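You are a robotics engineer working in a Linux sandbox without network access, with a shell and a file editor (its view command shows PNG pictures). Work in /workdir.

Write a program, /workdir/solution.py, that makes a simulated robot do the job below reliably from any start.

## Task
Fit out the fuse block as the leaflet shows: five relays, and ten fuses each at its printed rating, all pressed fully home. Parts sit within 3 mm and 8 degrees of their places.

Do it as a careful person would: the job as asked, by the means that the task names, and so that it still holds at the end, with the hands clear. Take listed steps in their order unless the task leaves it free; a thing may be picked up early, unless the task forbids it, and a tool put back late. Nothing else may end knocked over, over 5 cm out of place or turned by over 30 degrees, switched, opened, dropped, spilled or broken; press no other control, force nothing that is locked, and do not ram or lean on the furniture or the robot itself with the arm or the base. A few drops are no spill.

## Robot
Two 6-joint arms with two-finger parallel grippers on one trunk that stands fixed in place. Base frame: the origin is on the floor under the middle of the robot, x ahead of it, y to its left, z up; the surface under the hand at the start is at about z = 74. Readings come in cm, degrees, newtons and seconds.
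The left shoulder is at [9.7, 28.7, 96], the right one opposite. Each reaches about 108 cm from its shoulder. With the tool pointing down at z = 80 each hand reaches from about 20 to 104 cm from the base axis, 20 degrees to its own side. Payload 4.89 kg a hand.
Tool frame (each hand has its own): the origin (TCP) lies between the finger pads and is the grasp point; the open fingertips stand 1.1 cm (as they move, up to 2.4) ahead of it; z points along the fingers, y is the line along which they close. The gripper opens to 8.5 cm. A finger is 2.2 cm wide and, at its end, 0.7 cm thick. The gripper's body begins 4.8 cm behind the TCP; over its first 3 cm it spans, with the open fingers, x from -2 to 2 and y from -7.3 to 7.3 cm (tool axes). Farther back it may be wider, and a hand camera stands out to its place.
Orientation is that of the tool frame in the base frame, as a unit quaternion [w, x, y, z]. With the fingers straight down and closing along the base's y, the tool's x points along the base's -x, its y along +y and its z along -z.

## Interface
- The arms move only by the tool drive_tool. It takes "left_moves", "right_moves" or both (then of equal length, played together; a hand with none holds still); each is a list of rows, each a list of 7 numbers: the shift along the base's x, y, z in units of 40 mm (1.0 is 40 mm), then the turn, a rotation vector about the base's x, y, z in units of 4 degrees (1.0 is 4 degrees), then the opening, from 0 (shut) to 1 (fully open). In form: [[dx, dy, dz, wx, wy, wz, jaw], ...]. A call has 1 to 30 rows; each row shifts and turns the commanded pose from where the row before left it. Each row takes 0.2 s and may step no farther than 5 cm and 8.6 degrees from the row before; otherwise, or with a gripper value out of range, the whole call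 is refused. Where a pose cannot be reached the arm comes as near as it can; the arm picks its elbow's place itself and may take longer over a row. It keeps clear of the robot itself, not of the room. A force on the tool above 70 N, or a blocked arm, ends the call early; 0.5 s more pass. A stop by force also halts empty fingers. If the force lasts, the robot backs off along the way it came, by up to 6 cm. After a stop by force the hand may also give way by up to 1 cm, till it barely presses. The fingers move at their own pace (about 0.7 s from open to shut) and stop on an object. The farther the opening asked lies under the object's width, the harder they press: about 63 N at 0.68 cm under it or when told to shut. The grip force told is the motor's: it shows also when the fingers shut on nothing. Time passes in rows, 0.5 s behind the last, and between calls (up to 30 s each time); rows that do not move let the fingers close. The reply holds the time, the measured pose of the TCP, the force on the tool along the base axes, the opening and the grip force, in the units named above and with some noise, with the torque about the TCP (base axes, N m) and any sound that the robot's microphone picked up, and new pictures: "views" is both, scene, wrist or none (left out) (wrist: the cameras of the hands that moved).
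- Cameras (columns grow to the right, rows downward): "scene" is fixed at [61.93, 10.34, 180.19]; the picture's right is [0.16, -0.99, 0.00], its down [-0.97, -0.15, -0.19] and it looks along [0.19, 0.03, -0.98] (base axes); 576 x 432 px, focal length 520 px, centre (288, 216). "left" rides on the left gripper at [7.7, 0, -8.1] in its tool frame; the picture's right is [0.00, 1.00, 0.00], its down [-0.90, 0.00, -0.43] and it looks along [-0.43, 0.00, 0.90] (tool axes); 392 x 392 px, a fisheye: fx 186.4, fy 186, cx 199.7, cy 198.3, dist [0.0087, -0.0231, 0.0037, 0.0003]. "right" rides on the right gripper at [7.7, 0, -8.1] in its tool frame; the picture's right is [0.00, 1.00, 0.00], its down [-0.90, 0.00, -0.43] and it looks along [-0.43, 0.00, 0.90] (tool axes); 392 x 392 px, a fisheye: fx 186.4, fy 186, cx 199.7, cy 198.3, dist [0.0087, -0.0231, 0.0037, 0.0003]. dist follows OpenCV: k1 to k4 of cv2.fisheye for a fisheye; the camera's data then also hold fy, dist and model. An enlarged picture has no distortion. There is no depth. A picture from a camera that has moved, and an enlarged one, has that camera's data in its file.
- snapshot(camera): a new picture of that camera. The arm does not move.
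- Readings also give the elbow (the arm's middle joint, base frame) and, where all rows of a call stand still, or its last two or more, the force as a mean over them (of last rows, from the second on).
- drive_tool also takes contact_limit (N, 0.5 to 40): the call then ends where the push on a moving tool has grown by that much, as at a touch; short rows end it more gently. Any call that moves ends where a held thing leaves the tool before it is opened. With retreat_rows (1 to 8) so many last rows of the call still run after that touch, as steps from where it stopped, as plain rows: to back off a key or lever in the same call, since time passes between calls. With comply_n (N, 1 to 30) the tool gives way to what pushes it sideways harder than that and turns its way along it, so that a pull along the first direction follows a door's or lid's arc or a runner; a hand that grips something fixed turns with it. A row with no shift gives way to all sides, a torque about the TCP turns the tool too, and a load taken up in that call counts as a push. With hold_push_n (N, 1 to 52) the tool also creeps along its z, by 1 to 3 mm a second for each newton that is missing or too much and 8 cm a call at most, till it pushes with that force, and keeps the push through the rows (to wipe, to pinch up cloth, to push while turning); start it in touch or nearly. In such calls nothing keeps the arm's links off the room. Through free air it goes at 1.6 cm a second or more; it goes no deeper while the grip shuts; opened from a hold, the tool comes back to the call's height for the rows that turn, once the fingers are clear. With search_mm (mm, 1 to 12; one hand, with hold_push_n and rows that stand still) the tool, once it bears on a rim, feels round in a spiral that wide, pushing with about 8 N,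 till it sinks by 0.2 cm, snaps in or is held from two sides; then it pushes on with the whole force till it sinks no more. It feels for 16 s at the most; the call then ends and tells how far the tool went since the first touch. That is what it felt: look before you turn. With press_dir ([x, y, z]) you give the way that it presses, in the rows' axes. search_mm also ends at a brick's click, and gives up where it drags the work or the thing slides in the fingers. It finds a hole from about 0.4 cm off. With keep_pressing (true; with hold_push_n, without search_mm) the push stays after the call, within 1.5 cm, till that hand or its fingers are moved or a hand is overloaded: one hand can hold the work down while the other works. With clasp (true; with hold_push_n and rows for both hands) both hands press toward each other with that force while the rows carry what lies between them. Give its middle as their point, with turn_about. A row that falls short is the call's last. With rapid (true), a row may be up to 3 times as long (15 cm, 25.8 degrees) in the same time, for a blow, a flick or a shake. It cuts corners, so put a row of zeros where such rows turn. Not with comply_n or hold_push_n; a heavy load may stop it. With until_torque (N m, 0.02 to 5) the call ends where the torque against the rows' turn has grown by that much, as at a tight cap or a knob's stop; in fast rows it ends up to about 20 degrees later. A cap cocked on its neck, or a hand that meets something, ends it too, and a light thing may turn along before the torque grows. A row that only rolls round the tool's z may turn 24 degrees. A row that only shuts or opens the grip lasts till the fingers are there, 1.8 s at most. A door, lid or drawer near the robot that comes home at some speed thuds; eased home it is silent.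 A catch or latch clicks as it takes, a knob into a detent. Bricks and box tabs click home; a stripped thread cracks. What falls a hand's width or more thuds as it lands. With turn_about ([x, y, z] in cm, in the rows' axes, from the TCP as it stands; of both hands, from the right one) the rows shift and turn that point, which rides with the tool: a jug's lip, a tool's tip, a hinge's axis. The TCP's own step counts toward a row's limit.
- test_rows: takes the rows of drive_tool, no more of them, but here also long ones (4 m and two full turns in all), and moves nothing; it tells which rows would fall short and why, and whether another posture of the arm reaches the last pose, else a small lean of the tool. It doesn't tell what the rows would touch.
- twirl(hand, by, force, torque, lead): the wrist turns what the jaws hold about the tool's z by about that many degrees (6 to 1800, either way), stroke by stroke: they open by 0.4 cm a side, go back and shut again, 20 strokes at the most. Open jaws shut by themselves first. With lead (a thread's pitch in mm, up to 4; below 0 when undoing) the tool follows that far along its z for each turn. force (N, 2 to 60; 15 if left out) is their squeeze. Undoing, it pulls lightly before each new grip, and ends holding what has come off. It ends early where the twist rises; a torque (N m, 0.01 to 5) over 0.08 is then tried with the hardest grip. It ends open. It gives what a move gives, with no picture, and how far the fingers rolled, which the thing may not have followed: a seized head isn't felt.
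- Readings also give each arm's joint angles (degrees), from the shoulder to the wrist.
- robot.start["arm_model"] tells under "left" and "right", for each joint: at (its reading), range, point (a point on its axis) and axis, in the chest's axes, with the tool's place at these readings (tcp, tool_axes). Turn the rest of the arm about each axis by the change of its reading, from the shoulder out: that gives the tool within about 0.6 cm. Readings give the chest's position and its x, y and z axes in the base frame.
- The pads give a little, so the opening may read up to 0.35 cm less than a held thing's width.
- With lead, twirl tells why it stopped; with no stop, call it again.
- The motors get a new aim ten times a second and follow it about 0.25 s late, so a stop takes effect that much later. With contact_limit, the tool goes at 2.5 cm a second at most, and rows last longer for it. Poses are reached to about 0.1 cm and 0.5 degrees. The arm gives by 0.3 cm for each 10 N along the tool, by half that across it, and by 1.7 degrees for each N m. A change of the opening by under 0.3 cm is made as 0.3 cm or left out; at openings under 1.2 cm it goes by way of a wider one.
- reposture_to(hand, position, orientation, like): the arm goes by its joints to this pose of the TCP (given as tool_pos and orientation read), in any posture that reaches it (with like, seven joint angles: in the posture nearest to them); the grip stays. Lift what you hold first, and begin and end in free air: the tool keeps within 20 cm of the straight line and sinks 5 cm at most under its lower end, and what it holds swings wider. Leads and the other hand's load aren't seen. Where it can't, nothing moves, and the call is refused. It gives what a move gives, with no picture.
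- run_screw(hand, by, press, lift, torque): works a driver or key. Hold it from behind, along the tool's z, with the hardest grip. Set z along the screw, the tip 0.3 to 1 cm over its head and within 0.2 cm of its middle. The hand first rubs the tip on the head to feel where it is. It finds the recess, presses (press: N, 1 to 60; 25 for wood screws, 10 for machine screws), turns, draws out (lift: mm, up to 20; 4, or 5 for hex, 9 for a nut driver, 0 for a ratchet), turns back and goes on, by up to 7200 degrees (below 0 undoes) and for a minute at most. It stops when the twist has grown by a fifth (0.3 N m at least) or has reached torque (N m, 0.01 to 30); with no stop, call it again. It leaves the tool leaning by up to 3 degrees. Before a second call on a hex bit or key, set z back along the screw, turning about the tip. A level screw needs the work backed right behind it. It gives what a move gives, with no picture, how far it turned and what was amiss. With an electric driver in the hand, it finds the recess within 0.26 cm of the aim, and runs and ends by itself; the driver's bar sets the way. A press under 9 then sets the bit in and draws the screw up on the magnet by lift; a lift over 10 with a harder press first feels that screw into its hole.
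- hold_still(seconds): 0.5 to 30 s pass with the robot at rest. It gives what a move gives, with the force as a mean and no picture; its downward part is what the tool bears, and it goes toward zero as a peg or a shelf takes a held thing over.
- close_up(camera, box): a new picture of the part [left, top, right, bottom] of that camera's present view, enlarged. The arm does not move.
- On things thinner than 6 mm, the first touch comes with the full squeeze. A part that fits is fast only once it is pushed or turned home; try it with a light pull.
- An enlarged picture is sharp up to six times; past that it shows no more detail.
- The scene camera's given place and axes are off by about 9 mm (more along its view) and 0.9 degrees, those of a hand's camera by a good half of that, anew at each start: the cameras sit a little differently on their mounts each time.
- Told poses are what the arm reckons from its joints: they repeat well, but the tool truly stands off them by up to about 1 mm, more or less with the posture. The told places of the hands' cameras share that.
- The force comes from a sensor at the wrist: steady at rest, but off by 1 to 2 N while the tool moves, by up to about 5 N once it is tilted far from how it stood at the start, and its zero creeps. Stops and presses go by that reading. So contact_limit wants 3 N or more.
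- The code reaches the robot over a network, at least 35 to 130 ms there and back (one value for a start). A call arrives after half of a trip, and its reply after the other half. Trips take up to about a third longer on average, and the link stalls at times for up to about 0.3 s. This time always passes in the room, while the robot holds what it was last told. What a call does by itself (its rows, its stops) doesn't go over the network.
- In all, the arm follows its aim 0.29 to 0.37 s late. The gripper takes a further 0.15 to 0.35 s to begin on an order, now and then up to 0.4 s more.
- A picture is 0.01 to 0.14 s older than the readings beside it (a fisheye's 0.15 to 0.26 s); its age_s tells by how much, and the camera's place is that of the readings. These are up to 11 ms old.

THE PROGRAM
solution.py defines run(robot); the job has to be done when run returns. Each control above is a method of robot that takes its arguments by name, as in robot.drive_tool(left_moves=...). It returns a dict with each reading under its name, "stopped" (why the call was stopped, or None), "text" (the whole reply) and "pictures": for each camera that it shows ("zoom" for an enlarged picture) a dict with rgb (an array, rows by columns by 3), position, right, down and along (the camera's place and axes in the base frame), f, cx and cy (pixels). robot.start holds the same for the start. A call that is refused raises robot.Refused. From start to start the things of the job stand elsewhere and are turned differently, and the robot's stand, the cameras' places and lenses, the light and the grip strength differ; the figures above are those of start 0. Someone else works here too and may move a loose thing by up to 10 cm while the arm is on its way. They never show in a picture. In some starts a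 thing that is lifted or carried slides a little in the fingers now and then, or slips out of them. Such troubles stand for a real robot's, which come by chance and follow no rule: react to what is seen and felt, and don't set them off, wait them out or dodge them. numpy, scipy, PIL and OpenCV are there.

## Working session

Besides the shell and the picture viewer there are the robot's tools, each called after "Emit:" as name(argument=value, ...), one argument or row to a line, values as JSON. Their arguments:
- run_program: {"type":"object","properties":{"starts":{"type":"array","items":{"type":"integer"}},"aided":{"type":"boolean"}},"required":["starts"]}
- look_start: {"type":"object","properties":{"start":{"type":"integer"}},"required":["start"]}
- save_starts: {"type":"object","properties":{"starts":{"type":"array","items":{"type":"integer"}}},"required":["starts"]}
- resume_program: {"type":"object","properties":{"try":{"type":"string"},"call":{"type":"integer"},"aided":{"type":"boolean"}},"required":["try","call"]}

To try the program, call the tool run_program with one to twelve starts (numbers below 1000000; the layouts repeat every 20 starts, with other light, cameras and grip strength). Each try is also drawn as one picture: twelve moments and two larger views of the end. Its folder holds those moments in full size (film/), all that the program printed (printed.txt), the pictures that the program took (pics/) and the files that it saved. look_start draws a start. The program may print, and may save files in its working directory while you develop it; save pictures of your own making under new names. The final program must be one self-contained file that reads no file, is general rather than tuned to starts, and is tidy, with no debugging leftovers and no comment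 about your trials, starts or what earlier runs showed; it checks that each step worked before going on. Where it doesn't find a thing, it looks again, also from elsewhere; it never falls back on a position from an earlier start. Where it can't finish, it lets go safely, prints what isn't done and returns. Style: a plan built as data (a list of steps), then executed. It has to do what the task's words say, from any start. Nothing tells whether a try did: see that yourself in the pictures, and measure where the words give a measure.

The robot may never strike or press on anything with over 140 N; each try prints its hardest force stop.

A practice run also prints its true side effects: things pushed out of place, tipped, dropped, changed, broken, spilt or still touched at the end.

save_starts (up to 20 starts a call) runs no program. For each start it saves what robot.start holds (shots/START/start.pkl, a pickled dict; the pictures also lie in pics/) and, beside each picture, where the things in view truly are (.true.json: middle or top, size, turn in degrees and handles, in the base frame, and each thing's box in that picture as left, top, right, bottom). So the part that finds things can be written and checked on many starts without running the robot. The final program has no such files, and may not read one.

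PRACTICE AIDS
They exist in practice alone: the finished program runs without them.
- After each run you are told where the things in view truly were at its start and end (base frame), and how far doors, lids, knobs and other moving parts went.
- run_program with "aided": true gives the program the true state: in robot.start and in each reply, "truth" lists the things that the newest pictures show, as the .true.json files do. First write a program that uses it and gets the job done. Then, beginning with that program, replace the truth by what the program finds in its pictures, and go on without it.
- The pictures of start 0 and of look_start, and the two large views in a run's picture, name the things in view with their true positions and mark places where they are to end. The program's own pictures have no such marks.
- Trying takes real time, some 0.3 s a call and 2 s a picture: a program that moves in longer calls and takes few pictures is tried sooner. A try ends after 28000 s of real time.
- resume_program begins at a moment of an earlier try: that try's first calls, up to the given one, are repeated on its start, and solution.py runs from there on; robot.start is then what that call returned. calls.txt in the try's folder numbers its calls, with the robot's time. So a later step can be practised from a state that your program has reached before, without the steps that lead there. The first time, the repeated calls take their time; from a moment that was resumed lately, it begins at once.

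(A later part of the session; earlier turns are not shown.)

Emit:
run_program(
  starts=[200,201,202,204],
)

```text
start 200: the program ran to its end; ended at 1460 s after 890 calls; force stops 0; side effects: none; picture: runs/016_start200/film.png
truly, at the start (base frame, cm): green fuse middle [101.3, 37.6, 74.4], turned -3.0 degrees; red fuse middle [84.0, 35.5, 76.2], turned -90.0 degrees; yellow fuse middle [96.8, 24.1, 74.4], turned -67.0 degrees; blue fuse middle [72.3, 29.4, 74.4], turned -61.0 degrees; orange fuse middle [89.0, 40.7, 76.2], turned -90.0 degrees; yellow fuse middle [84.0, 38.1, 76.2], turned -90.0 degrees; green fuse middle [77.4, 37.7, 74.4], turned -79.0 degrees; orange fuse middle [86.3, 21.5, 74.7], turned 90.0 degrees; blue fuse middle [89.0, 32.9, 76.2], turned -90.0 degrees; red fuse middle [89.0, 38.1, 76.2], turned -90.0 degrees; black relay middle [96.1, -20.4, 75.4], turned 59.0 degrees; blue relay middle [84.0, -29.2, 76.5], turned -90.0 degrees; round flasher relay middle [96.3, -11.6, 75.5], turned -145.0 degrees; grey relay middle [73.7, -1.4, 75.4], turned -145.0 degrees; black relay middle [84.0, -24.2, 76.5], turned -90.0 degrees; purple fuse middle [84.0, 40.7, 76.2], turned -90.0 degrees
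truly, at the end (base frame, cm): green fuse middle [84.3, 1.1, 78.9], turned -90.0 degrees; red fuse middle [84.3, 14.1, 78.8], turned -90.0 degrees; yellow fuse middle [84.3, 3.7, 78.8], turned -90.0 degrees; blue fuse middle [84.3, -4.1, 78.9], turned -90.0 degrees; orange fuse middle [84.3, 6.3, 78.8], turned -90.0 degrees; yellow fuse middle [84.3, 11.5, 78.8], turned -90.0 degrees; green fuse middle [84.3, 16.7, 78.9], turned -90.0 degrees; orange fuse middle [84.3, -1.5, 78.9], turned -90.0 degrees; blue fuse middle [84.3, 8.9, 78.9], turned -90.0 degrees; red fuse middle [84.3, -6.7, 78.9], turned -90.0 degrees; black relay middle [89.9, -5.4, 79.2], turned -90.0 degrees; blue relay middle [89.9, 10.2, 79.2], turned -90.0 degrees; round flasher relay middle [89.9, 5.0, 79.5], turned -90.0 degrees; grey relay middle [89.9, -0.2, 79.2], turned -90.0 degrees; black relay middle [89.9, 15.4, 79.2], turned -90.0 degrees
Trying anew: the fingers didn't close on the 30 A fuse
All five relays and ten fuses are home.
890 calls 1298 s real 15 seated 1 troubles

start 201: the program ran to its end; ended at 1367 s after 890 calls; force stops 0; side effects: none; picture: runs/016_start201/film.png
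truly, at the start (base frame, cm): green fuse middle [74.0, 30.5, 76.2], turned -90.0 degrees; red fuse middle [69.0, 30.5, 76.2], turned -90.0 degrees; yellow fuse middle [87.8, 22.7, 74.4], turned 3.0 degrees; blue fuse middle [53.5, 24.4, 74.4], turned 42.0 degrees; orange fuse middle [78.9, 43.9, 74.4], turned 20.0 degrees; yellow fuse middle [57.1, 30.2, 74.4], turned 77.0 degrees; green fuse middle [69.0, 27.9, 76.2], turned -90.0 degrees; orange fuse middle [88.1, 28.0, 74.4], turned -66.0 degrees; blue fuse middle [74.0, 27.9, 76.2], turned -90.0 degrees; red fuse middle [74.0, 33.1, 76.2], turned -90.0 degrees; black relay middle [74.0, -29.2, 76.5], turned -90.0 degrees; blue relay middle [74.3, -44.4, 75.4], turned -22.0 degrees; round flasher relay middle [69.6, -18.1, 75.5], turned 116.0 degrees; grey relay middle [59.6, -25.1, 75.4], turned -123.0 degrees; black relay middle [50.0, -23.3, 75.4], turned 107.0 degrees; purple fuse middle [69.0, 35.7, 76.2], turned -90.0 degrees
truly, at the end (base frame, cm): green fuse middle [69.3, -3.9, 78.9], turned -90.0 degrees; red fuse middle [69.3, 9.1, 79.0], turned -90.0 degrees; yellow fuse middle [69.3, -1.3, 78.9], turned 90.0 degrees; blue fuse middle [69.3, -9.1, 78.9], turned 90.0 degrees; orange fuse middle [69.3, 1.3, 78.9], turned 90.0 degrees; yellow fuse middle [69.3, 6.5, 78.9], turned -90.0 degrees; green fuse middle [69.3, 11.7, 79.0], turned -90.0 degrees; orange fuse middle [69.3, -6.5, 78.8], turned -90.0 degrees; blue fuse middle [69.3, 3.9, 78.8], turned -90.0 degrees; red fuse middle [69.3, -11.7, 78.8], turned -90.0 degrees; black relay middle [74.9, 10.4, 79.2], turned -90.0 degrees; blue relay middle [74.9, 5.2, 79.2], turned -90.0 degrees; round flasher relay middle [74.9, 0.0, 79.5],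 turned -90.0 degrees; grey relay middle [74.9, -5.2, 79.2], turned -90.0 degrees; black relay middle [74.9, -10.4, 79.2], turned -90.0 degrees
All five relays and ten fuses are home.
890 calls 1250 s real 15 seated 0 troubles

start 202: the program ran to its end; ended at 1504 s after 945 calls; force stops 0; side effects: none; picture: runs/016_start202/film.png
truly, at the start (base frame, cm): green fuse middle [74.0, 20.5, 76.2], turned -90.0 degrees; red fuse middle [69.0, 20.5, 76.2], turned -90.0 degrees; yellow fuse middle [88.5, 14.5, 74.4], turned -18.0 degrees; blue fuse middle [60.3, 15.0, 74.4], turned 75.0 degrees; orange fuse middle [88.0, 26.4, 74.4], turned 171.0 degrees; yellow fuse middle [61.1, 30.1, 74.4], turned -52.0 degrees; green fuse middle [61.3, 8.4, 74.4], turned -81.0 degrees; orange fuse middle [74.0, 15.3, 76.2], turned -90.0 degrees; blue fuse middle [74.0, 17.9, 76.2], turned -90.0 degrees; red fuse middle [79.5, 28.2, 74.4], turned -28.0 degrees; black relay middle [74.0, -39.2, 76.5], turned -90.0 degrees; blue relay middle [53.7, -39.7, 75.4], turned 94.0 degrees; round flasher relay middle [81.1, -30.4, 75.5], turned 47.0 degrees; grey relay middle [70.7, -26.5, 75.7], turned -90.0 degrees; black relay middle [69.0, -39.2, 76.5], turned -90.0 degrees; purple fuse middle [69.0, 25.7, 76.2], turned -90.0 degrees
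truly, at the end (base frame, cm): green fuse middle [69.3, 1.7, 78.9], turned -90.0 degrees; red fuse middle [69.3, -0.9, 78.9], turned -90.0 degrees; yellow fuse middle [69.3, -11.3, 78.9], turned -90.0 degrees; blue fuse middle [69.3, -19.1, 78.8], turned 90.0 degrees; orange fuse middle [69.3, -16.5, 78.9], turned 90.0 degrees; yellow fuse middle [69.3, -3.5, 78.9], turned 90.0 degrees; green fuse middle [69.3, -13.9, 78.9], turned -90.0 degrees; orange fuse middle [69.3, -8.7, 78.8], turned -90.0 degrees; blue fuse middle [69.3, -6.1, 78.9], turned -90.0 degrees; red fuse middle [69.3, -21.7, 78.9], turned -90.0 degrees; black relay middle [74.9, 0.4, 79.2], turned -90.0 degrees; blue relay middle [74.9, -4.8, 79.2], turned -90.0 degrees; round flasher relay middle [74.9, -9.9, 79.5], turned -91.0 degrees; grey relay middle [74.9, -15.2, 79.2], turned -90.0 degrees; black relay middle [74.9, -20.4, 79.2], turned -90.0 degrees
Trying anew: the grey relay slipped out of the fingers
Trying anew: the 20 A fuse has slid far in the fingers
Trying anew: the fingers didn't close on the 20 A fuse
All five relays and ten fuses are home.
945 calls 1343 s real 15 seated 3 troubles

start 204: the program ran to its end; ended at 1593 s after 1020 calls; force stops 0; side effects: none; picture: runs/016_start204/film.png
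truly, at the start (base frame, cm): green fuse middle [74.0, 35.5, 76.2], turned -90.0 degrees; red fuse middle [56.3, 28.9, 74.4], turned -179.0 degrees; yellow fuse middle [86.4, 25.0, 74.4], turned 113.0 degrees; blue fuse middle [50.0, 27.7, 74.4], turned 90.0 degrees; orange fuse middle [76.9, 50.1, 74.4], turned -170.0 degrees; yellow fuse middle [60.6, 39.0, 74.4], turned -115.0 degrees; green fuse middle [69.0, 32.9, 76.2], turned -90.0 degrees; blue fuse middle [74.0, 32.9, 76.2], turned -90.0 degrees; red fuse middle [81.4, 39.0, 74.4], turned 129.0 degrees; black relay middle [90.7, -28.0, 75.4], turned -16.0 degrees; blue relay middle [71.3, -34.6, 75.8], turned -115.0 degrees; round flasher relay middle [78.4, -19.2, 75.5], turned 69.0 degrees; grey relay middle [61.1, -13.7, 75.4], turned -141.0 degrees; black relay middle [60.1, -26.6, 75.4], turned -78.0 degrees; purple fuse middle [69.0, 40.7, 76.2], turned -90.0 degrees; brown fuse middle [69.0, 27.7, 76.2], turned -90.0 degrees
truly, at the end (base frame, cm): green fuse middle [69.3, 1.1, 78.8], turned -90.0 degrees; red fuse middle [69.3, -6.7, 78.9], turned -90.0 degrees; yellow fuse middle [69.3, 3.7, 78.9], turned 90.0 degrees; blue fuse middle [69.3, -4.1, 78.9], turned 90.0 degrees; orange fuse middle [69.3, 6.3, 78.8], turned 90.0 degrees; yellow fuse middle [69.3, 11.5, 78.9], turned -90.0 degrees; green fuse middle [69.3, 16.7, 78.9], turned -90.0 degrees; orange fuse middle [69.3, -1.5, 78.8], turned -90.0 degrees; blue fuse middle [69.3, 8.9, 78.9], turned -90.0 degrees; red fuse middle [69.3, 14.1, 78.9], turned 90.0 degrees; black relay middle [74.9, -5.4, 79.2], turned -90.0 degrees; blue relay middle [74.9, 10.2, 79.2], turned -90.0 degrees; round flasher relay middle [74.9, 5.0, 79.5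], turned -90.0 degrees; grey relay middle [74.9, -0.2, 79.2], turned -90.0 degrees; black relay middle [74.9, 15.4, 79.2], turned -90.0 degrees
All five relays and ten fuses are home.
1020 calls 1420 s real 15 seated 0 troubles
```

```bash
cd /workdir; rm -rf src_016; cp -r src src_016; grep -h RACK runs/016_*/log.txt; sed -n 620,1120p final.py
```

```text
  59 RACK holder 0.59 [ 0.052 29.193 -2.649 -0.001]
  66 RACK tray 0.83 [ -0.008 -29.223  -2.652  -0.   ]
  59 RACK holder 0.56 [-0.113 29.213 -2.651  0.001]
  66 RACK tray 0.8 [ -0.013 -29.228  -2.652   0.   ]
  62 RACK holder 0.6 [ 0.088 29.221 -2.65  -0.001]
  69 RACK tray 0.83 [  0.041 -29.161  -2.653   0.   ]
  59 RACK holder 0.69 [-0.043 29.203 -2.651  0.   ]
  66 RACK tray 0.93 [ -0.097 -29.179  -2.651   0.002]

    def read(self, reply):
        w, x, y, z = reply[self.side + "_orientation"]
        self.measured = self.footing @ pose(Rotation.from_quat([x, y, z, w]).as_matrix(), reply[self.side + "_tool_pos"])
        self.joints = np.array(reply[self.side + "_joint angles"])[self.arm.used]
        self.force = np.array(reply[self.side + "_force"])
        self.width = reply[self.side + "_width"]
        self.clock, self.stopped = reply["clock"], reply.get("stopped")
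        self.heard = str(reply.get("heard") or "")

    @property
    def mount(self):
        return self.told_mount @ self.correction

    @property
    def load(self):
        """The boxes of the part in the hand; held is its pose in the tool's frame."""
        return [] if self.part is None else self.part.shape.boxes(self.held)

    def boxes(self):
        return gripper_boxes(max(self.width, self.opening), min(self.width, self.opening)) + self.load

    def drive(self, poses, slack=1.5, **options):
        """Leads the tool through the poses, one row each. Tells whether it got to within slack (cm) of the end."""
        heard = ""
        for first in range(0, len(poses), 30):
            rows = []
            for T in poses[first:first + 30]:
                turn = np.degrees(rotvec(T[:3, :3] @ self.aim[:3, :3].T))
                rows.append([*map(float, np.r_[T[:3, 3] - self.aim[:3, 3], turn] / 4), self.opening / FULL_OPENING])
                self.aim = T
            try:
                self.read(self.robot.drive_tool(**{self.side + "_moves": rows}, **options))
            except self.robot.Refused as refusal:
                self.aim = self.measured
                raise Trouble(f"a move was refused ({refusal})") from refusal
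            self.heard = heard = heard + self.heard
            off, angle = gap(self.measured, self.aim)
            if self.stopped or off > slack or angle > 3 * slack:
                self.aim = self.measured
                return False
        return True

    def line(self, T, step=2.5, still=0, **options):
        return self.drive(between(self.aim, T, step) + [T] * still, **options)

    def settle(self, T):
        """In free air: brings the tool to rest at T, taking out what the aim has drifted by."""
        for _ in range(3):
            off, angle = gap(self.measured, T)
            if off < 0.045 and angle < 0.35:
                self.aim = blend(self.aim, self.measured, 0.4)
                return
            self.aim = blend(self.aim, self.measured, 0.8)
            self.line(T, still=1)

    def rise(self, height):
        return self.line(shifted(self.aim, height * EZ), step=1.5, still=1)

    def grip(self, opening):
        self.opening = float(np.clip(opening, 0, FULL_OPENING))
        self.drive([self.aim])

    def view(self, picture, inside=None):
        boxes = [box.moved(self.measured) for box in blind_boxes(self.width)]
        return View(picture, self.footing @ camera_pose(picture) @ self.correction, boxes, inside)

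    def overview(self):
        picture = self.robot.snapshot(camera=self.side)["pictures"][self.side]
        inside = np.zeros(picture["rgb"].shape[:2], np.uint8)
        cv2.circle(inside, (int(picture["cx"]), int(picture["cy"])), int(0.97 * picture["f"]), 1, -1)
        return self.view(picture, inside)

    def close_up(self, point, half):
        """An enlarged picture of what lies within half (cm) of a point."""
        local = apply(inv(self.measured @ self.mount), point)
        size = self.lens["rgb"].shape[0]
        side = int(np.clip(2 * self.lens["f"] * np.arctan2(half, np.linalg.norm(local)), size / 6, size / 1.6))
        left, top = np.clip(project(self.lens, local) - side / 2, 0, size - side).astype(int).tolist()
        return self.view(self.robot.close_up(camera=self.side, box=[left, top, left + side, top + side])["pictures"]["zoom"])

    def load_view(self):
        """An enlarged picture of the part in the hand, in the tool's frame."""
        view = self.close_up(apply(self.measured @ self.held, self.part.shape.middle), 3.8)
        return View(view.lens, self.mount, blind_boxes(self.width))


# ---------------------------------------------------------------- keeping clear

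AMPLE = 1.5


def stacked(boxes):
    return (np.array([box.T for box in boxes]), np.array([box.half for box in boxes]), np.array([box.berth for box in boxes]))


def separation(A, a, B, b):
    """For pairs of boxes (poses and half sizes) the widest gap along any of their separating axes."""
    R = np.einsum("nki,nkj->nij", A[:, :3, :3], B[:, :3, :3])
    t = np.einsum("nki,nk->ni", A[:, :3, :3], B[:, :3, 3] - A[:, :3, 3])
    sides = R.transpose(0, 2, 1)
    crossed = np.cross(np.eye(3)[None, :, None], sides[:, None]).reshape(-1, 9, 3)
    axes = np.concatenate([np.broadcast_to(np.eye(3), R.shape), sides, crossed], 1)
    length = np.linalg.norm(axes, axis=2)
    gaps = np.abs(axes @ t[..., None]) - np.abs(axes) @ a[..., None] - np.abs(axes @ R) @ b[..., None]
    return np.where(length > 0.02, gaps[..., 0] / np.maximum(length, 0.02), -np.inf).max(1)


class Clutter:
    """The bench top and the boxes that stand on it."""

    def __init__(self, bench, boxes):
        self.bench = bench
        self.T, self.half, self.berth = stacked(boxes)

    def distance(self, points):
        """From each point to each box, less the box's berth."""
        R = self.T[:, :3, :3]
        local = (points.reshape(-1, 3) @ R.transpose(1, 0, 2).reshape(3, -1)).reshape(-1, len(R), 3)
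        out = np.abs(local - np.einsum("bi,bij->bj", self.T[:, :3, 3], R)) - self.half
        apart = np.linalg.norm(np.maximum(out, 0), axis=-1) + np.minimum(out.max(-1), 0) - self.berth
        return apart.reshape(*points.shape[:-1], len(R))

    def room(self, frames, boxes):
        """For each frame that carries the boxes: their room to the clutter (AMPLE at most), and to the bench."""
        T, half, berth = stacked(boxes)
        T = frames[:, None] @ T
        low = (T[..., 2, 3] - (np.abs(T[..., 2, :3]) * half).sum(-1) - berth).min(1) - self.bench
        n, i, j = np.nonzero(self.distance(T[..., :3, 3]) - (np.linalg.norm(half, axis=1) + berth)[:, None] < AMPLE)
        room = np.full(len(frames), AMPLE)
        np.minimum.at(room, n, separation(T[n, i], half[i], self.T[j], self.half[j]) - berth[i] - self.berth[j])
        return room, low

    def arm_room(self, arm, tools, q):
        """The room (cm) that the forearm and the wrist keep to the clutter and the bench."""
        elbow, first, second, third = arm.joints(q).transpose(1, 0, 2)
        balls = [(first, 6.7), (second, 6.7), (third, 6.7), (0.8 * first + 0.2 * elbow, 6.0), (0.6 * first + 0.4 * elbow, 6.0)]
        balls += [(tools[:, :3, 3] + z * tools[:, :3, 2], radius) for z, radius in ((-11.5, 4.4), (-14.5, 4.6), (-18.0, 4.6))]
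        middles, radii = np.stack([ball[0] for ball in balls], 1), np.array([ball[1] for ball in balls])
        room = np.minimum(self.distance(middles).min(2), middles[..., 2] - self.bench) - radii
        return room.min(1)

    def admits(self, arm, tools, boxes):
        """Joint angles for the tool poses, and the room and height of the hand; the room is -1 where the arm can't."""
        tools = np.asarray(tools)
        q, spare = arm.ik(tools)
        room, low = np.full(len(tools), -1.0), np.full(len(tools), -1.0)
        fine = np.nonzero((spare > 3) & (q[:, 2] > 14) & (q[:, 2] < 146))[0]
        if len(fine):
            fine = fine[self.arm_room(arm, tools[fine], q[fine]) > 0.5]
        if len(fine):
            room[fine], low[fine] = self.room(tools[fine], boxes)
        return q, room, low


def way_across(arm, start, goal, straight):
    """Poses from one to another, turned as the joints turn them; on the straight line, or else where the joints take them."""
    q0, q1 = arm.ik([start, goal])[0]

    def tools(share):
        T = arm.fk(q0 + share[:, None] * (q1 - q0))
        if straight:
            T[:, :3, 3] = start[:3, 3] + share[:, None] * (goal - start)[:3, 3]
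        return T

    share = np.linspace(0, 1, 41)
    sampled = tools(share)
    steps = np.array([gap(a, b) for a, b in zip(sampled[1:], sampled[:-1])])
    length = np.r_[0, np.cumsum(np.maximum(steps[:, 0] / 3.8, steps[:, 1] / 7.2) + 1e-6)]
    speeds = np.ones(int(length[-1]) + 2)
    speeds[[0, -1]] = 0.5
    return [start, *tools(np.interp(np.cumsum(speeds) / speeds.sum() * length[-1], length, share))[:-1], goal]


def way_up(arm, T, level):
    """Poses from T straight up to a level; high up they draw in toward the arm's base, where reach is short."""
    rise = level - T[2, 3]
    if rise < 0.2:
        return [T]
    top = shifted(T, rise * EZ)
    if rise > 1.5 and arm.ik(top)[0][0, 2] < 25:
        clear = shifted(T, 1.5 * EZ)
        inward = unit((arm.base - T[:3, 3]) * (1, 1, 0))
        return [T, clear] + between(clear, shifted(top, 0.6 * (rise - 1.5) * inward), 2.5)
    return [T] + between(T, top, 2)


def route(arm, start, goal, clutter, boxes):
    """The lowest clear way between two tool poses: up, across and down."""
    for straight, height in itertools.product((True, False), (6, 8.5, 11, 13.5, 16, 19, 23, 29, 35)):
        rise, descent = (way_up(arm, T, clutter.bench + height) for T in (start, goal))
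        across = way_across(arm, rise[-1], descent[-1], straight)
        path = rise + across + descent[::-1]
        q, room, low = clutter.admits(arm, path, boxes)
        upright = np.array([any(np.allclose(T[:2, 3], end[:2, 3], atol=0.01) for end in (start, goal)) for T in path])
        upright[len(rise):len(rise) + len(across)] = False
        if np.abs(np.diff(q, axis=0)).max() < 20 and np.all(np.where(upright, arm.ik(path)[1] > 0, (room > 0.9) & (low > 3.0))):
            return path[1:] if len(rise) > 1 else path[2:]
    return None


# ---------------------------------------------------------------- telling the parts apart

# A hue is (log red/green, log blue/green), counted from the hue of the bench's wood so that a colour cast drops out.
# For each colour: its direction from the neutral hue, how far that may be off (degrees), and its least saturation.
NEUTRAL = (-0.2, 0.33)
COLOURS = {"blue": (125, 30, 0.22), "purple": (63, 20, 0.17), "red": (0, 20, 0.25), "brown": (-35, 13, 0.2),
           "orange": (-47, 17, 0.5), "yellow": (-81, 17, 0.45), "green": (-143, 30, 0.22)}
DRAB = ("neutral", "tin", "grey", "black")

# Each kind's shape, the look of its body and of its pins.
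FUSE_COLOURS = {20: "yellow", 30: "green", 40: "orange", 50: "red", 60: "blue", 70: "brown", 100: "purple"}
KINDS = {**{f"{amperes} A fuse": (FUSE, colour, "neutral") for amperes, colour in FUSE_COLOURS.items()},
         **{f"{colour} relay": (CUBE, colour, "brass") for colour in ("black", "blue", "grey")},
         "flasher": (CAN, "tin", "brass")}

# A relay's label: its height, its ink (1 light, -1 dark), and for each line the text, half width, top and bottom.
# It reads upright from the robot when the relay's pins match the socket.
LABELS = {kind: (2.6, ink, (("12V", 0.72, 0.77, 0.16), (rating, 0.73, -0.13, -0.74)))
          for kind, ink, rating in (("black relay", 1, "40A"), ("blue relay", 1, "30A"), ("grey relay", -1, "20A"))}
LABELS["flasher"] = (3.2, -1, (("12V", 0.34, 0.36, 0.07), ("FLASH", 0.65, -0.08, -0.37)))

LABEL_MERIT = 0.5
MAP_STEP = 0.07


def tones(view):
    """Per pixel the hue's two numbers and the log brightness."""
    log = np.log(view.smooth + 10)
    return np.dstack([log[..., 0] - log[..., 1], log[..., 2] - log[..., 1], log.max(2)])


def looks(view, wood):
    """For each look a map: 1 where the picture clearly has it, -1 where it clearly hasn't."""
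    red, blue, light = (tones(view) - wood).transpose(2, 0, 1).astype(np.float32)
    saturation, angle = cv2.cartToPolar(red - NEUTRAL[0], blue - NEUTRAL[1], angleInDegrees=True)
    maps = {name: np.minimum((wide - np.abs((angle - direction + 180) % 360 - 180)) / 5, (saturation - least) / 0.06)
            for name, (direction, wide, least) in COLOURS.items()}
    maps["brown"] = np.minimum(maps["brown"], np.minimum(0.48 - saturation, 0.08 - light) / 0.06)
    maps["colour"] = np.max([maps[name] for name in COLOURS if name != "brown"], axis=0)
    maps["brass"] = cv2.dilate(maps["yellow"], np.ones((7, 7), np.uint8))
    maps["wood"] = (0.16 - np.hypot(red, blue - 0.02)) / 0.06
    maps["neutral"] = (0.18 - saturation) / 0.06
    maps["tin"] = np.maximum(maps["neutral"], maps["brown"])
    maps["black"] = np.minimum(np.maximum(maps["neutral"], (-1.2 - light) / 0.2), (-0.38 - light) / 0.12)
    maps["grey"] = np.minimum(maps["neutral"], (light + 0.5) / 0.12)
    return {name: np.clip(value, -1, 1) for name, value in maps.items()}


class Part:
    """A fuse or relay, and where it rests: "bench", "holder", "tray", "block", or "askew" on or against something."""

    def __init__(self, kind, T, rest):
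        self.kind, self.shape, self.T, self.rest = kind, KINDS[kind][0], T, rest

    @property
    def middle(self):
        return apply(self.T, self.shape.middle)

    @property
    def upright(self):
        return self.T[2, 2] > 0.9

    def boxes(self):
        return self.shape.boxes(self.T)


def match(view, wood, kind, poses, radius, spread, fixtures, others):
    """The best of the poses for a kind of part, slid by up to radius and then fitted: (merit, pose)."""
    shape, body, pins = KINDS[kind]
    flat = view.square_on(pose(p=apply(poses[0], shape.middle)), radius + 3.6, MAP_STEP)
    maps = looks(flat, wood)
    untaken = ~flat.cover([box.corners() for box in others])
    shown = flat.free() & untaken
    if ((maps[body] > 0) & shown).sum() * MAP_STEP ** 2 < 0.6:
        return 0.0, poses[0]
    off_fixtures = ~flat.cover([box.corners() for box in fixtures])
    telling = [maps[name] * untaken * (off_fixtures | (name not in DRAB) | (maps[name] < 0)) for name in (body, pins)]
    results, solids, corners = [(0.0, poses[0])], Clutter(0, fixtures), np.concatenate(shape.body)
    found = search(flat, shape, poses, radius, *telling)
    possible = ((score, T) for score, T in found if solids.distance(apply(T, corners)).min() > -0.7)
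    for score, T in itertools.islice(possible, 3 + len(poses) // 100):
        T, agreement = fit_pose(view, shape, T, spread, fixtures + others)
        solid = flat.cover([apply(T, piece) for piece in shape.body])
        if (solid & shown).sum() > 0.4 * solid.sum() > 0:
            results.append((score + 1.5 * agreement + 0.5 * (maps[body][solid & shown] > 0).mean(), T))
    merit, T = max(results, key=lambda result: result[0])
    legible = merit > 1.2 and kind in LABELS and T[2, 2] > 0.9 and read_label(view, kind, T)[1]
    return merit + LABEL_MERIT * legible, T


def lettering(lines, half, step):
    size = 2 * int(half / step) + 1
    page = np.zeros((size, size), np.float32)
    for text, half_width, top, bottom in lines:
        glyphs = np.zeros((90, 320), np.uint8)
        cv2.putText(glyphs, text, (10, 70), cv2.FONT_HERSHEY_SIMPLEX, 2.0, 255, 7)
        x, y, w, h = cv2.boundingRect(glyphs)
        left, right, up, down = (int(round(size / 2 + v / step)) for v in (-half_width, half_width, -top, -bottom))
        size_there = right - left, down - up
        page[up:down, left:right] = cv2.resize(glyphs[y:y + h, x:x + w], size_there, interpolation=cv2.INTER_AREA)
    return cv2.GaussianBlur(page, (0, 0), 1.5)


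def read_label(view, kind, T):
    """Turns an upright relay's pose about its axis till the label fits. Returns the pose, and whether that is sure."""
    height, ink, lines = LABELS[kind]
    step, half = 0.02, max(line[1] for line in lines) + 0.15
    face = view.square_on(T @ pose(rot(EZ, -90), (0, 0, height)), half + 0.6, step).smooth.mean(2)
    face = ink * (cv2.GaussianBlur(face, (0, 0), 1.2) - cv2.GaussianBlur(face, (0, 0), 12))
    page = lettering(lines, half, step)
    page = page - cv2.GaussianBlur(page, (0, 0), 12)
    centre, inset = (len(face) - 1) / 2, int(0.4 / step)
    yaws = np.arange(0, 360, 1.0 if KINDS[kind][0] is CAN else 90)
    scores = []
    for yaw in yaws:
        upright = cv2.warpAffine(face, cv2.getRotationMatrix2D((centre, centre), -yaw, 1), face.shape)
        scores.append(cv2.matchTemplate(upright[inset:-inset, inset:-inset], page, cv2.TM_CCOEFF_NORMED).max())
    best = int(np.argmax(scores))
    rival = max(score for score, yaw in zip(scores, yaws) if 40 < (yaw - yaws[best]) % 360 < 320)
    return T @ pose(rot(EZ, yaws[best])), scores[best] > max(0.5, rival + 0.12)


# ---------------------------------------------------------------- the bench and its fixtures

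BENCH_GUESS = 74.0
PARKING = (40.0, 64.0, 107.0)
TRUNK = Box(np.eye(4), (-25, -50, 0), (14, 50, 103), 2.0)

# How the hand is turned (yaw, lean outward, lean sideways; degrees) for each calibration view, and the block's y looked at.
CALIBRATION_VIEWS = [((0, 0, 0), 7), ((0, 0, 0), -7), ((60, 15, 25), -3), ((105, 15, 0), 0),
                     ((0, 30, 0), 3), ((-60, 15, -25), 3), ((-105, 15, 0), 0)]


def level(T):
    """The pose without its tilt."""
    return pose(rot(EZ, np.degrees(np.arctan2(T[1, 0], T[0, 0]))), T[:3, 3])


def turned(T, yaws):
    return [T @ pose(rot(EZ, yaw)) for yaw in yaws]


def brightness(flat):
    """Log brightness against the picture's usual one, which is the bench's."""
    value = np.log(flat.smooth.max(2) + 10)
    return value - np.median(value[flat.inside > 0])


def darkness(flat):
    return np.clip((-brightness(flat) - 0.35) * 4, -1, 1)


def fit_rack(view, shape, T):
    """A rack's pose, from a rough one and a close picture, and how well it fits."""
    _, T = search(view.square_on(T, 13, 0.07), shape, turned(T, range(-4, 5)), 1.5)[0]
    T, agreement = fit_pose(view, shape, T, (0.15, 0.15, 0.01, 0.02, 0.02, 1))
    return level(T), agreement


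def hand_turn(outward, yaw, lean, sideways):
    return rot(np.cross(EZ, outward), -lean) @ rot(outward, sideways) @ rot(EZ, yaw) @ DOWN


class Bench:
    """Knows where the fixed things stand, and moves the hands among them."""

    def __init__(self, robot):
        self.robot = robot
        self.hands = {side: Hand(robot, side) for side in ("left", "right")}
        self.block = self.leaflet = None
        self.racks = {}
        self.block_shape = BLOCK
        self.working = None
        self.parts = []

    # ---- the room

    @property
    def top(self):
        return BENCH_GUESS if self.block is None else self.block[2, 3] - BLOCK_HEIGHT

    def fixture(self, name):
        return self.block if name == "block" else self.block @ self.racks[name]

    def fixture_boxes(self):
        boxes = [Box(self.block, (6.0, -11.2, -BLOCK_HEIGHT), (12.2, -7.8, -0.6))]
        for name in ("block", *self.racks):
            frame, (height, half, flange, bolts) = self.fixture(name), FIXTURE_SIZES[name]
            boxes += [Box(frame, (-half[0], -half[1], -height), (half[0], half[1], 0)),
                      Box(frame, (-flange[0], -flange[1], -height), (flange[0], flange[1], 0.32 - height))]
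            boxes += [Box(frame, (x - 0.5, y - 0.5, -height), (x + 0.5, y + 0.5, 0.8 - height)) for x, y in bolts]
        return boxes

    def leaflet_boxes(self):
        if self.leaflet is None:
            return [Box(self.block, (11, -45, -BLOCK_HEIGHT), (50, 45, 24))]
        frame, (width, length) = self.block @ self.leaflet, LEAFLET_SIZE
        return [Box(frame @ pose(rot(EY, -LEAFLET_SLOPE)), (0, -width / 2, -18), (length, width / 2, 0), 0.8)]

    def clutter(self, hand, skip=()):
        """All that this hand has to keep off, but for the parts to skip."""
        other = self.hands["left" if hand.side == "right" else "right"]
        boxes = [TRUNK, Box(other.measured, (-9, -9, -32), (10, 9, 2), 2.0)]
        if self.block is not None:
            boxes += self.fixture_boxes() + self.leaflet_boxes() + [Box(self.block, (31, -90, -BLOCK_HEIGHT), (80, 90, 90))]
        return Clutter(self.top, boxes + [box for part in self.parts if part not in skip for box in part.boxes()])

    # ---- moving

    def parking(self, hand):
        return pose(DOWN, np.array(PARKING) * (1, 1 if hand.side == "left" else -1, 1))

    def park(self, hand):
        if gap(hand.measured, self.parking(hand))[0] > 3:
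            self.travel(hand, self.parking(hand))

    def take_turn(self, hand):
        """One hand works at a time; the other waits at the robot's side."""
        for other in self.hands.values():
            if other is not hand:
                self.park(other)
        self.working = hand

    def travel(self, hand, goal, skip=()):
        clutter, boxes = self.clutter(hand, skip), hand.boxes()
        path = route(hand.arm, hand.aim, goal, clutter, boxes)
        if path is None:
            halt = pose(DOWN, (50, self.parking(hand)[1, 3] / 2, PARKING[2]))
            legs = route(hand.arm, hand.aim, halt, clutter, boxes), route(hand.arm, halt, goal, clutter, boxes)
            if None in legs:
                raise Trouble("there is no clear way")
            path = legs[0] + legs[1]
        if not hand.drive(path + [goal]):
            raise Trouble(f"the {hand.side} hand was stopped on its way ({hand.stopped})")

    def viewpoints(self, hand, point, distance):
        """Tool poses from which the camera sees a point at a distance, and the lines of sight."""
        outward = unit((point - hand.arm.base) * (1, 1, 0))
        turns = np.array([hand_turn(outward, *angles) for angles in
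                          itertools.product(range(-180, 180, 15), (-15, 0, 15, 30, 45), (-25, 0, 25))])
        sights = np.array([rot(EY, -angle) @ EZ for angle in (16, 0, 28, -12)])
        tools = np.tile(np.eye(4), (len(sights), len(turns), 1, 1))
        tools[..., :3, :3] = turns
        tools[..., :3, 3] = point - np.einsum("tij,sj->sti", turns, distance * sights + hand.mount[:3, 3])
        return tools.reshape(-1, 4, 4), np.einsum("tij,sj->sti", turns, sights).reshape(-1, 3)

    def go_to_cheapest(self, hand, tools, cost):
        """Brings the empty hand to rest at the cheapest of the poses that it can reach, with its fingers out of the picture."""
        order = np.argsort(cost)
        for batch in np.array_split(order, 12):
            _, room, low = self.clutter(hand).admits(hand.arm, tools[batch], gripper_boxes(FULL_OPENING, hand.width))
            for i in batch[(room > 1.3) & (low > 2)][:3]:
                if route(hand.arm, hand.aim, tools[i], self.clutter(hand), hand.boxes()) is not None:
                    self.travel(hand, tools[i])
                    hand.opening = FULL_OPENING
                    return hand.drive([tools[i]] * 2)
        raise Trouble("there is no place to look from")

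    def look_from(self, hand, point, distance, direction=-EZ, near=None):
        """Brings the camera to see a point from as near a direction as may be, in a posture near the given one."""
        self.take_turn(hand)
        tools, sights = self.viewpoints(hand, point, distance)
        swing = np.abs(hand.arm.ik(tools)[0] - (hand.joints if near is None else near)).max(1)
        askew = np.degrees(np.arccos(np.clip(sights @ direction, -1, 1)))
        self.go_to_cheapest(hand, tools, askew + 0.1 * swing + 10 * (1 + tools[:, 2, 2]))

    # ---- finding the fixtures

    def find_block(self):
        """Looks for the long dark box: in the first pictures, then in new ones with the arms out of the way."""
        plane = pose(p=(75, 0, BENCH_GUESS + BLOCK_HEIGHT))

        def views():
            yield self.robot.start["pictures"]["scene"], None
            for hand in self.hands.values():
                yield None, hand
                self.park(hand)
            yield self.robot.snapshot(camera="scene")["pictures"]["scene"], None
            for hand in self.hands.values():
                self.look_from(hand, np.array([60, hand.arm.base[1] / 3, BENCH_GUESS]), 48)
                yield None, hand

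        for picture, hand in views():
            view = hand.overview() if hand else View(picture, camera_pose(picture))
            flat = view.square_on(plane, (52, 60), 0.4)
            score, block = search(flat, BLOCK_OUTLINE, turned(plane, range(-40, 41, 4)), 38, darkness(flat))[0]
            if score > 0.85:
                self.block = block
                return
        raise Trouble("the fuse block isn't to be seen")

    def learn_wood(self, hand, view):
        """Notes how the bare bench in front of the block looks to this hand's camera."""
        flat = view.square_on(self.block @ pose(p=(-10, 0, -BLOCK_HEIGHT)), (18, 40), 0.4)
        hand.wood = np.median(tones(flat)[flat.free(self.fixture_boxes(), 4)], axis=0)

    def locate_leaflet(self, hand, view):
        leaflet = self.block @ pose(p=(17, 0, -BLOCK_HEIGHT))
        flat = view.square_on(leaflet, (28, 52), 0.4)
        unlike_wood, blinds = -2 * looks(flat, hand.wood)["wood"], self.fixture_boxes()
```

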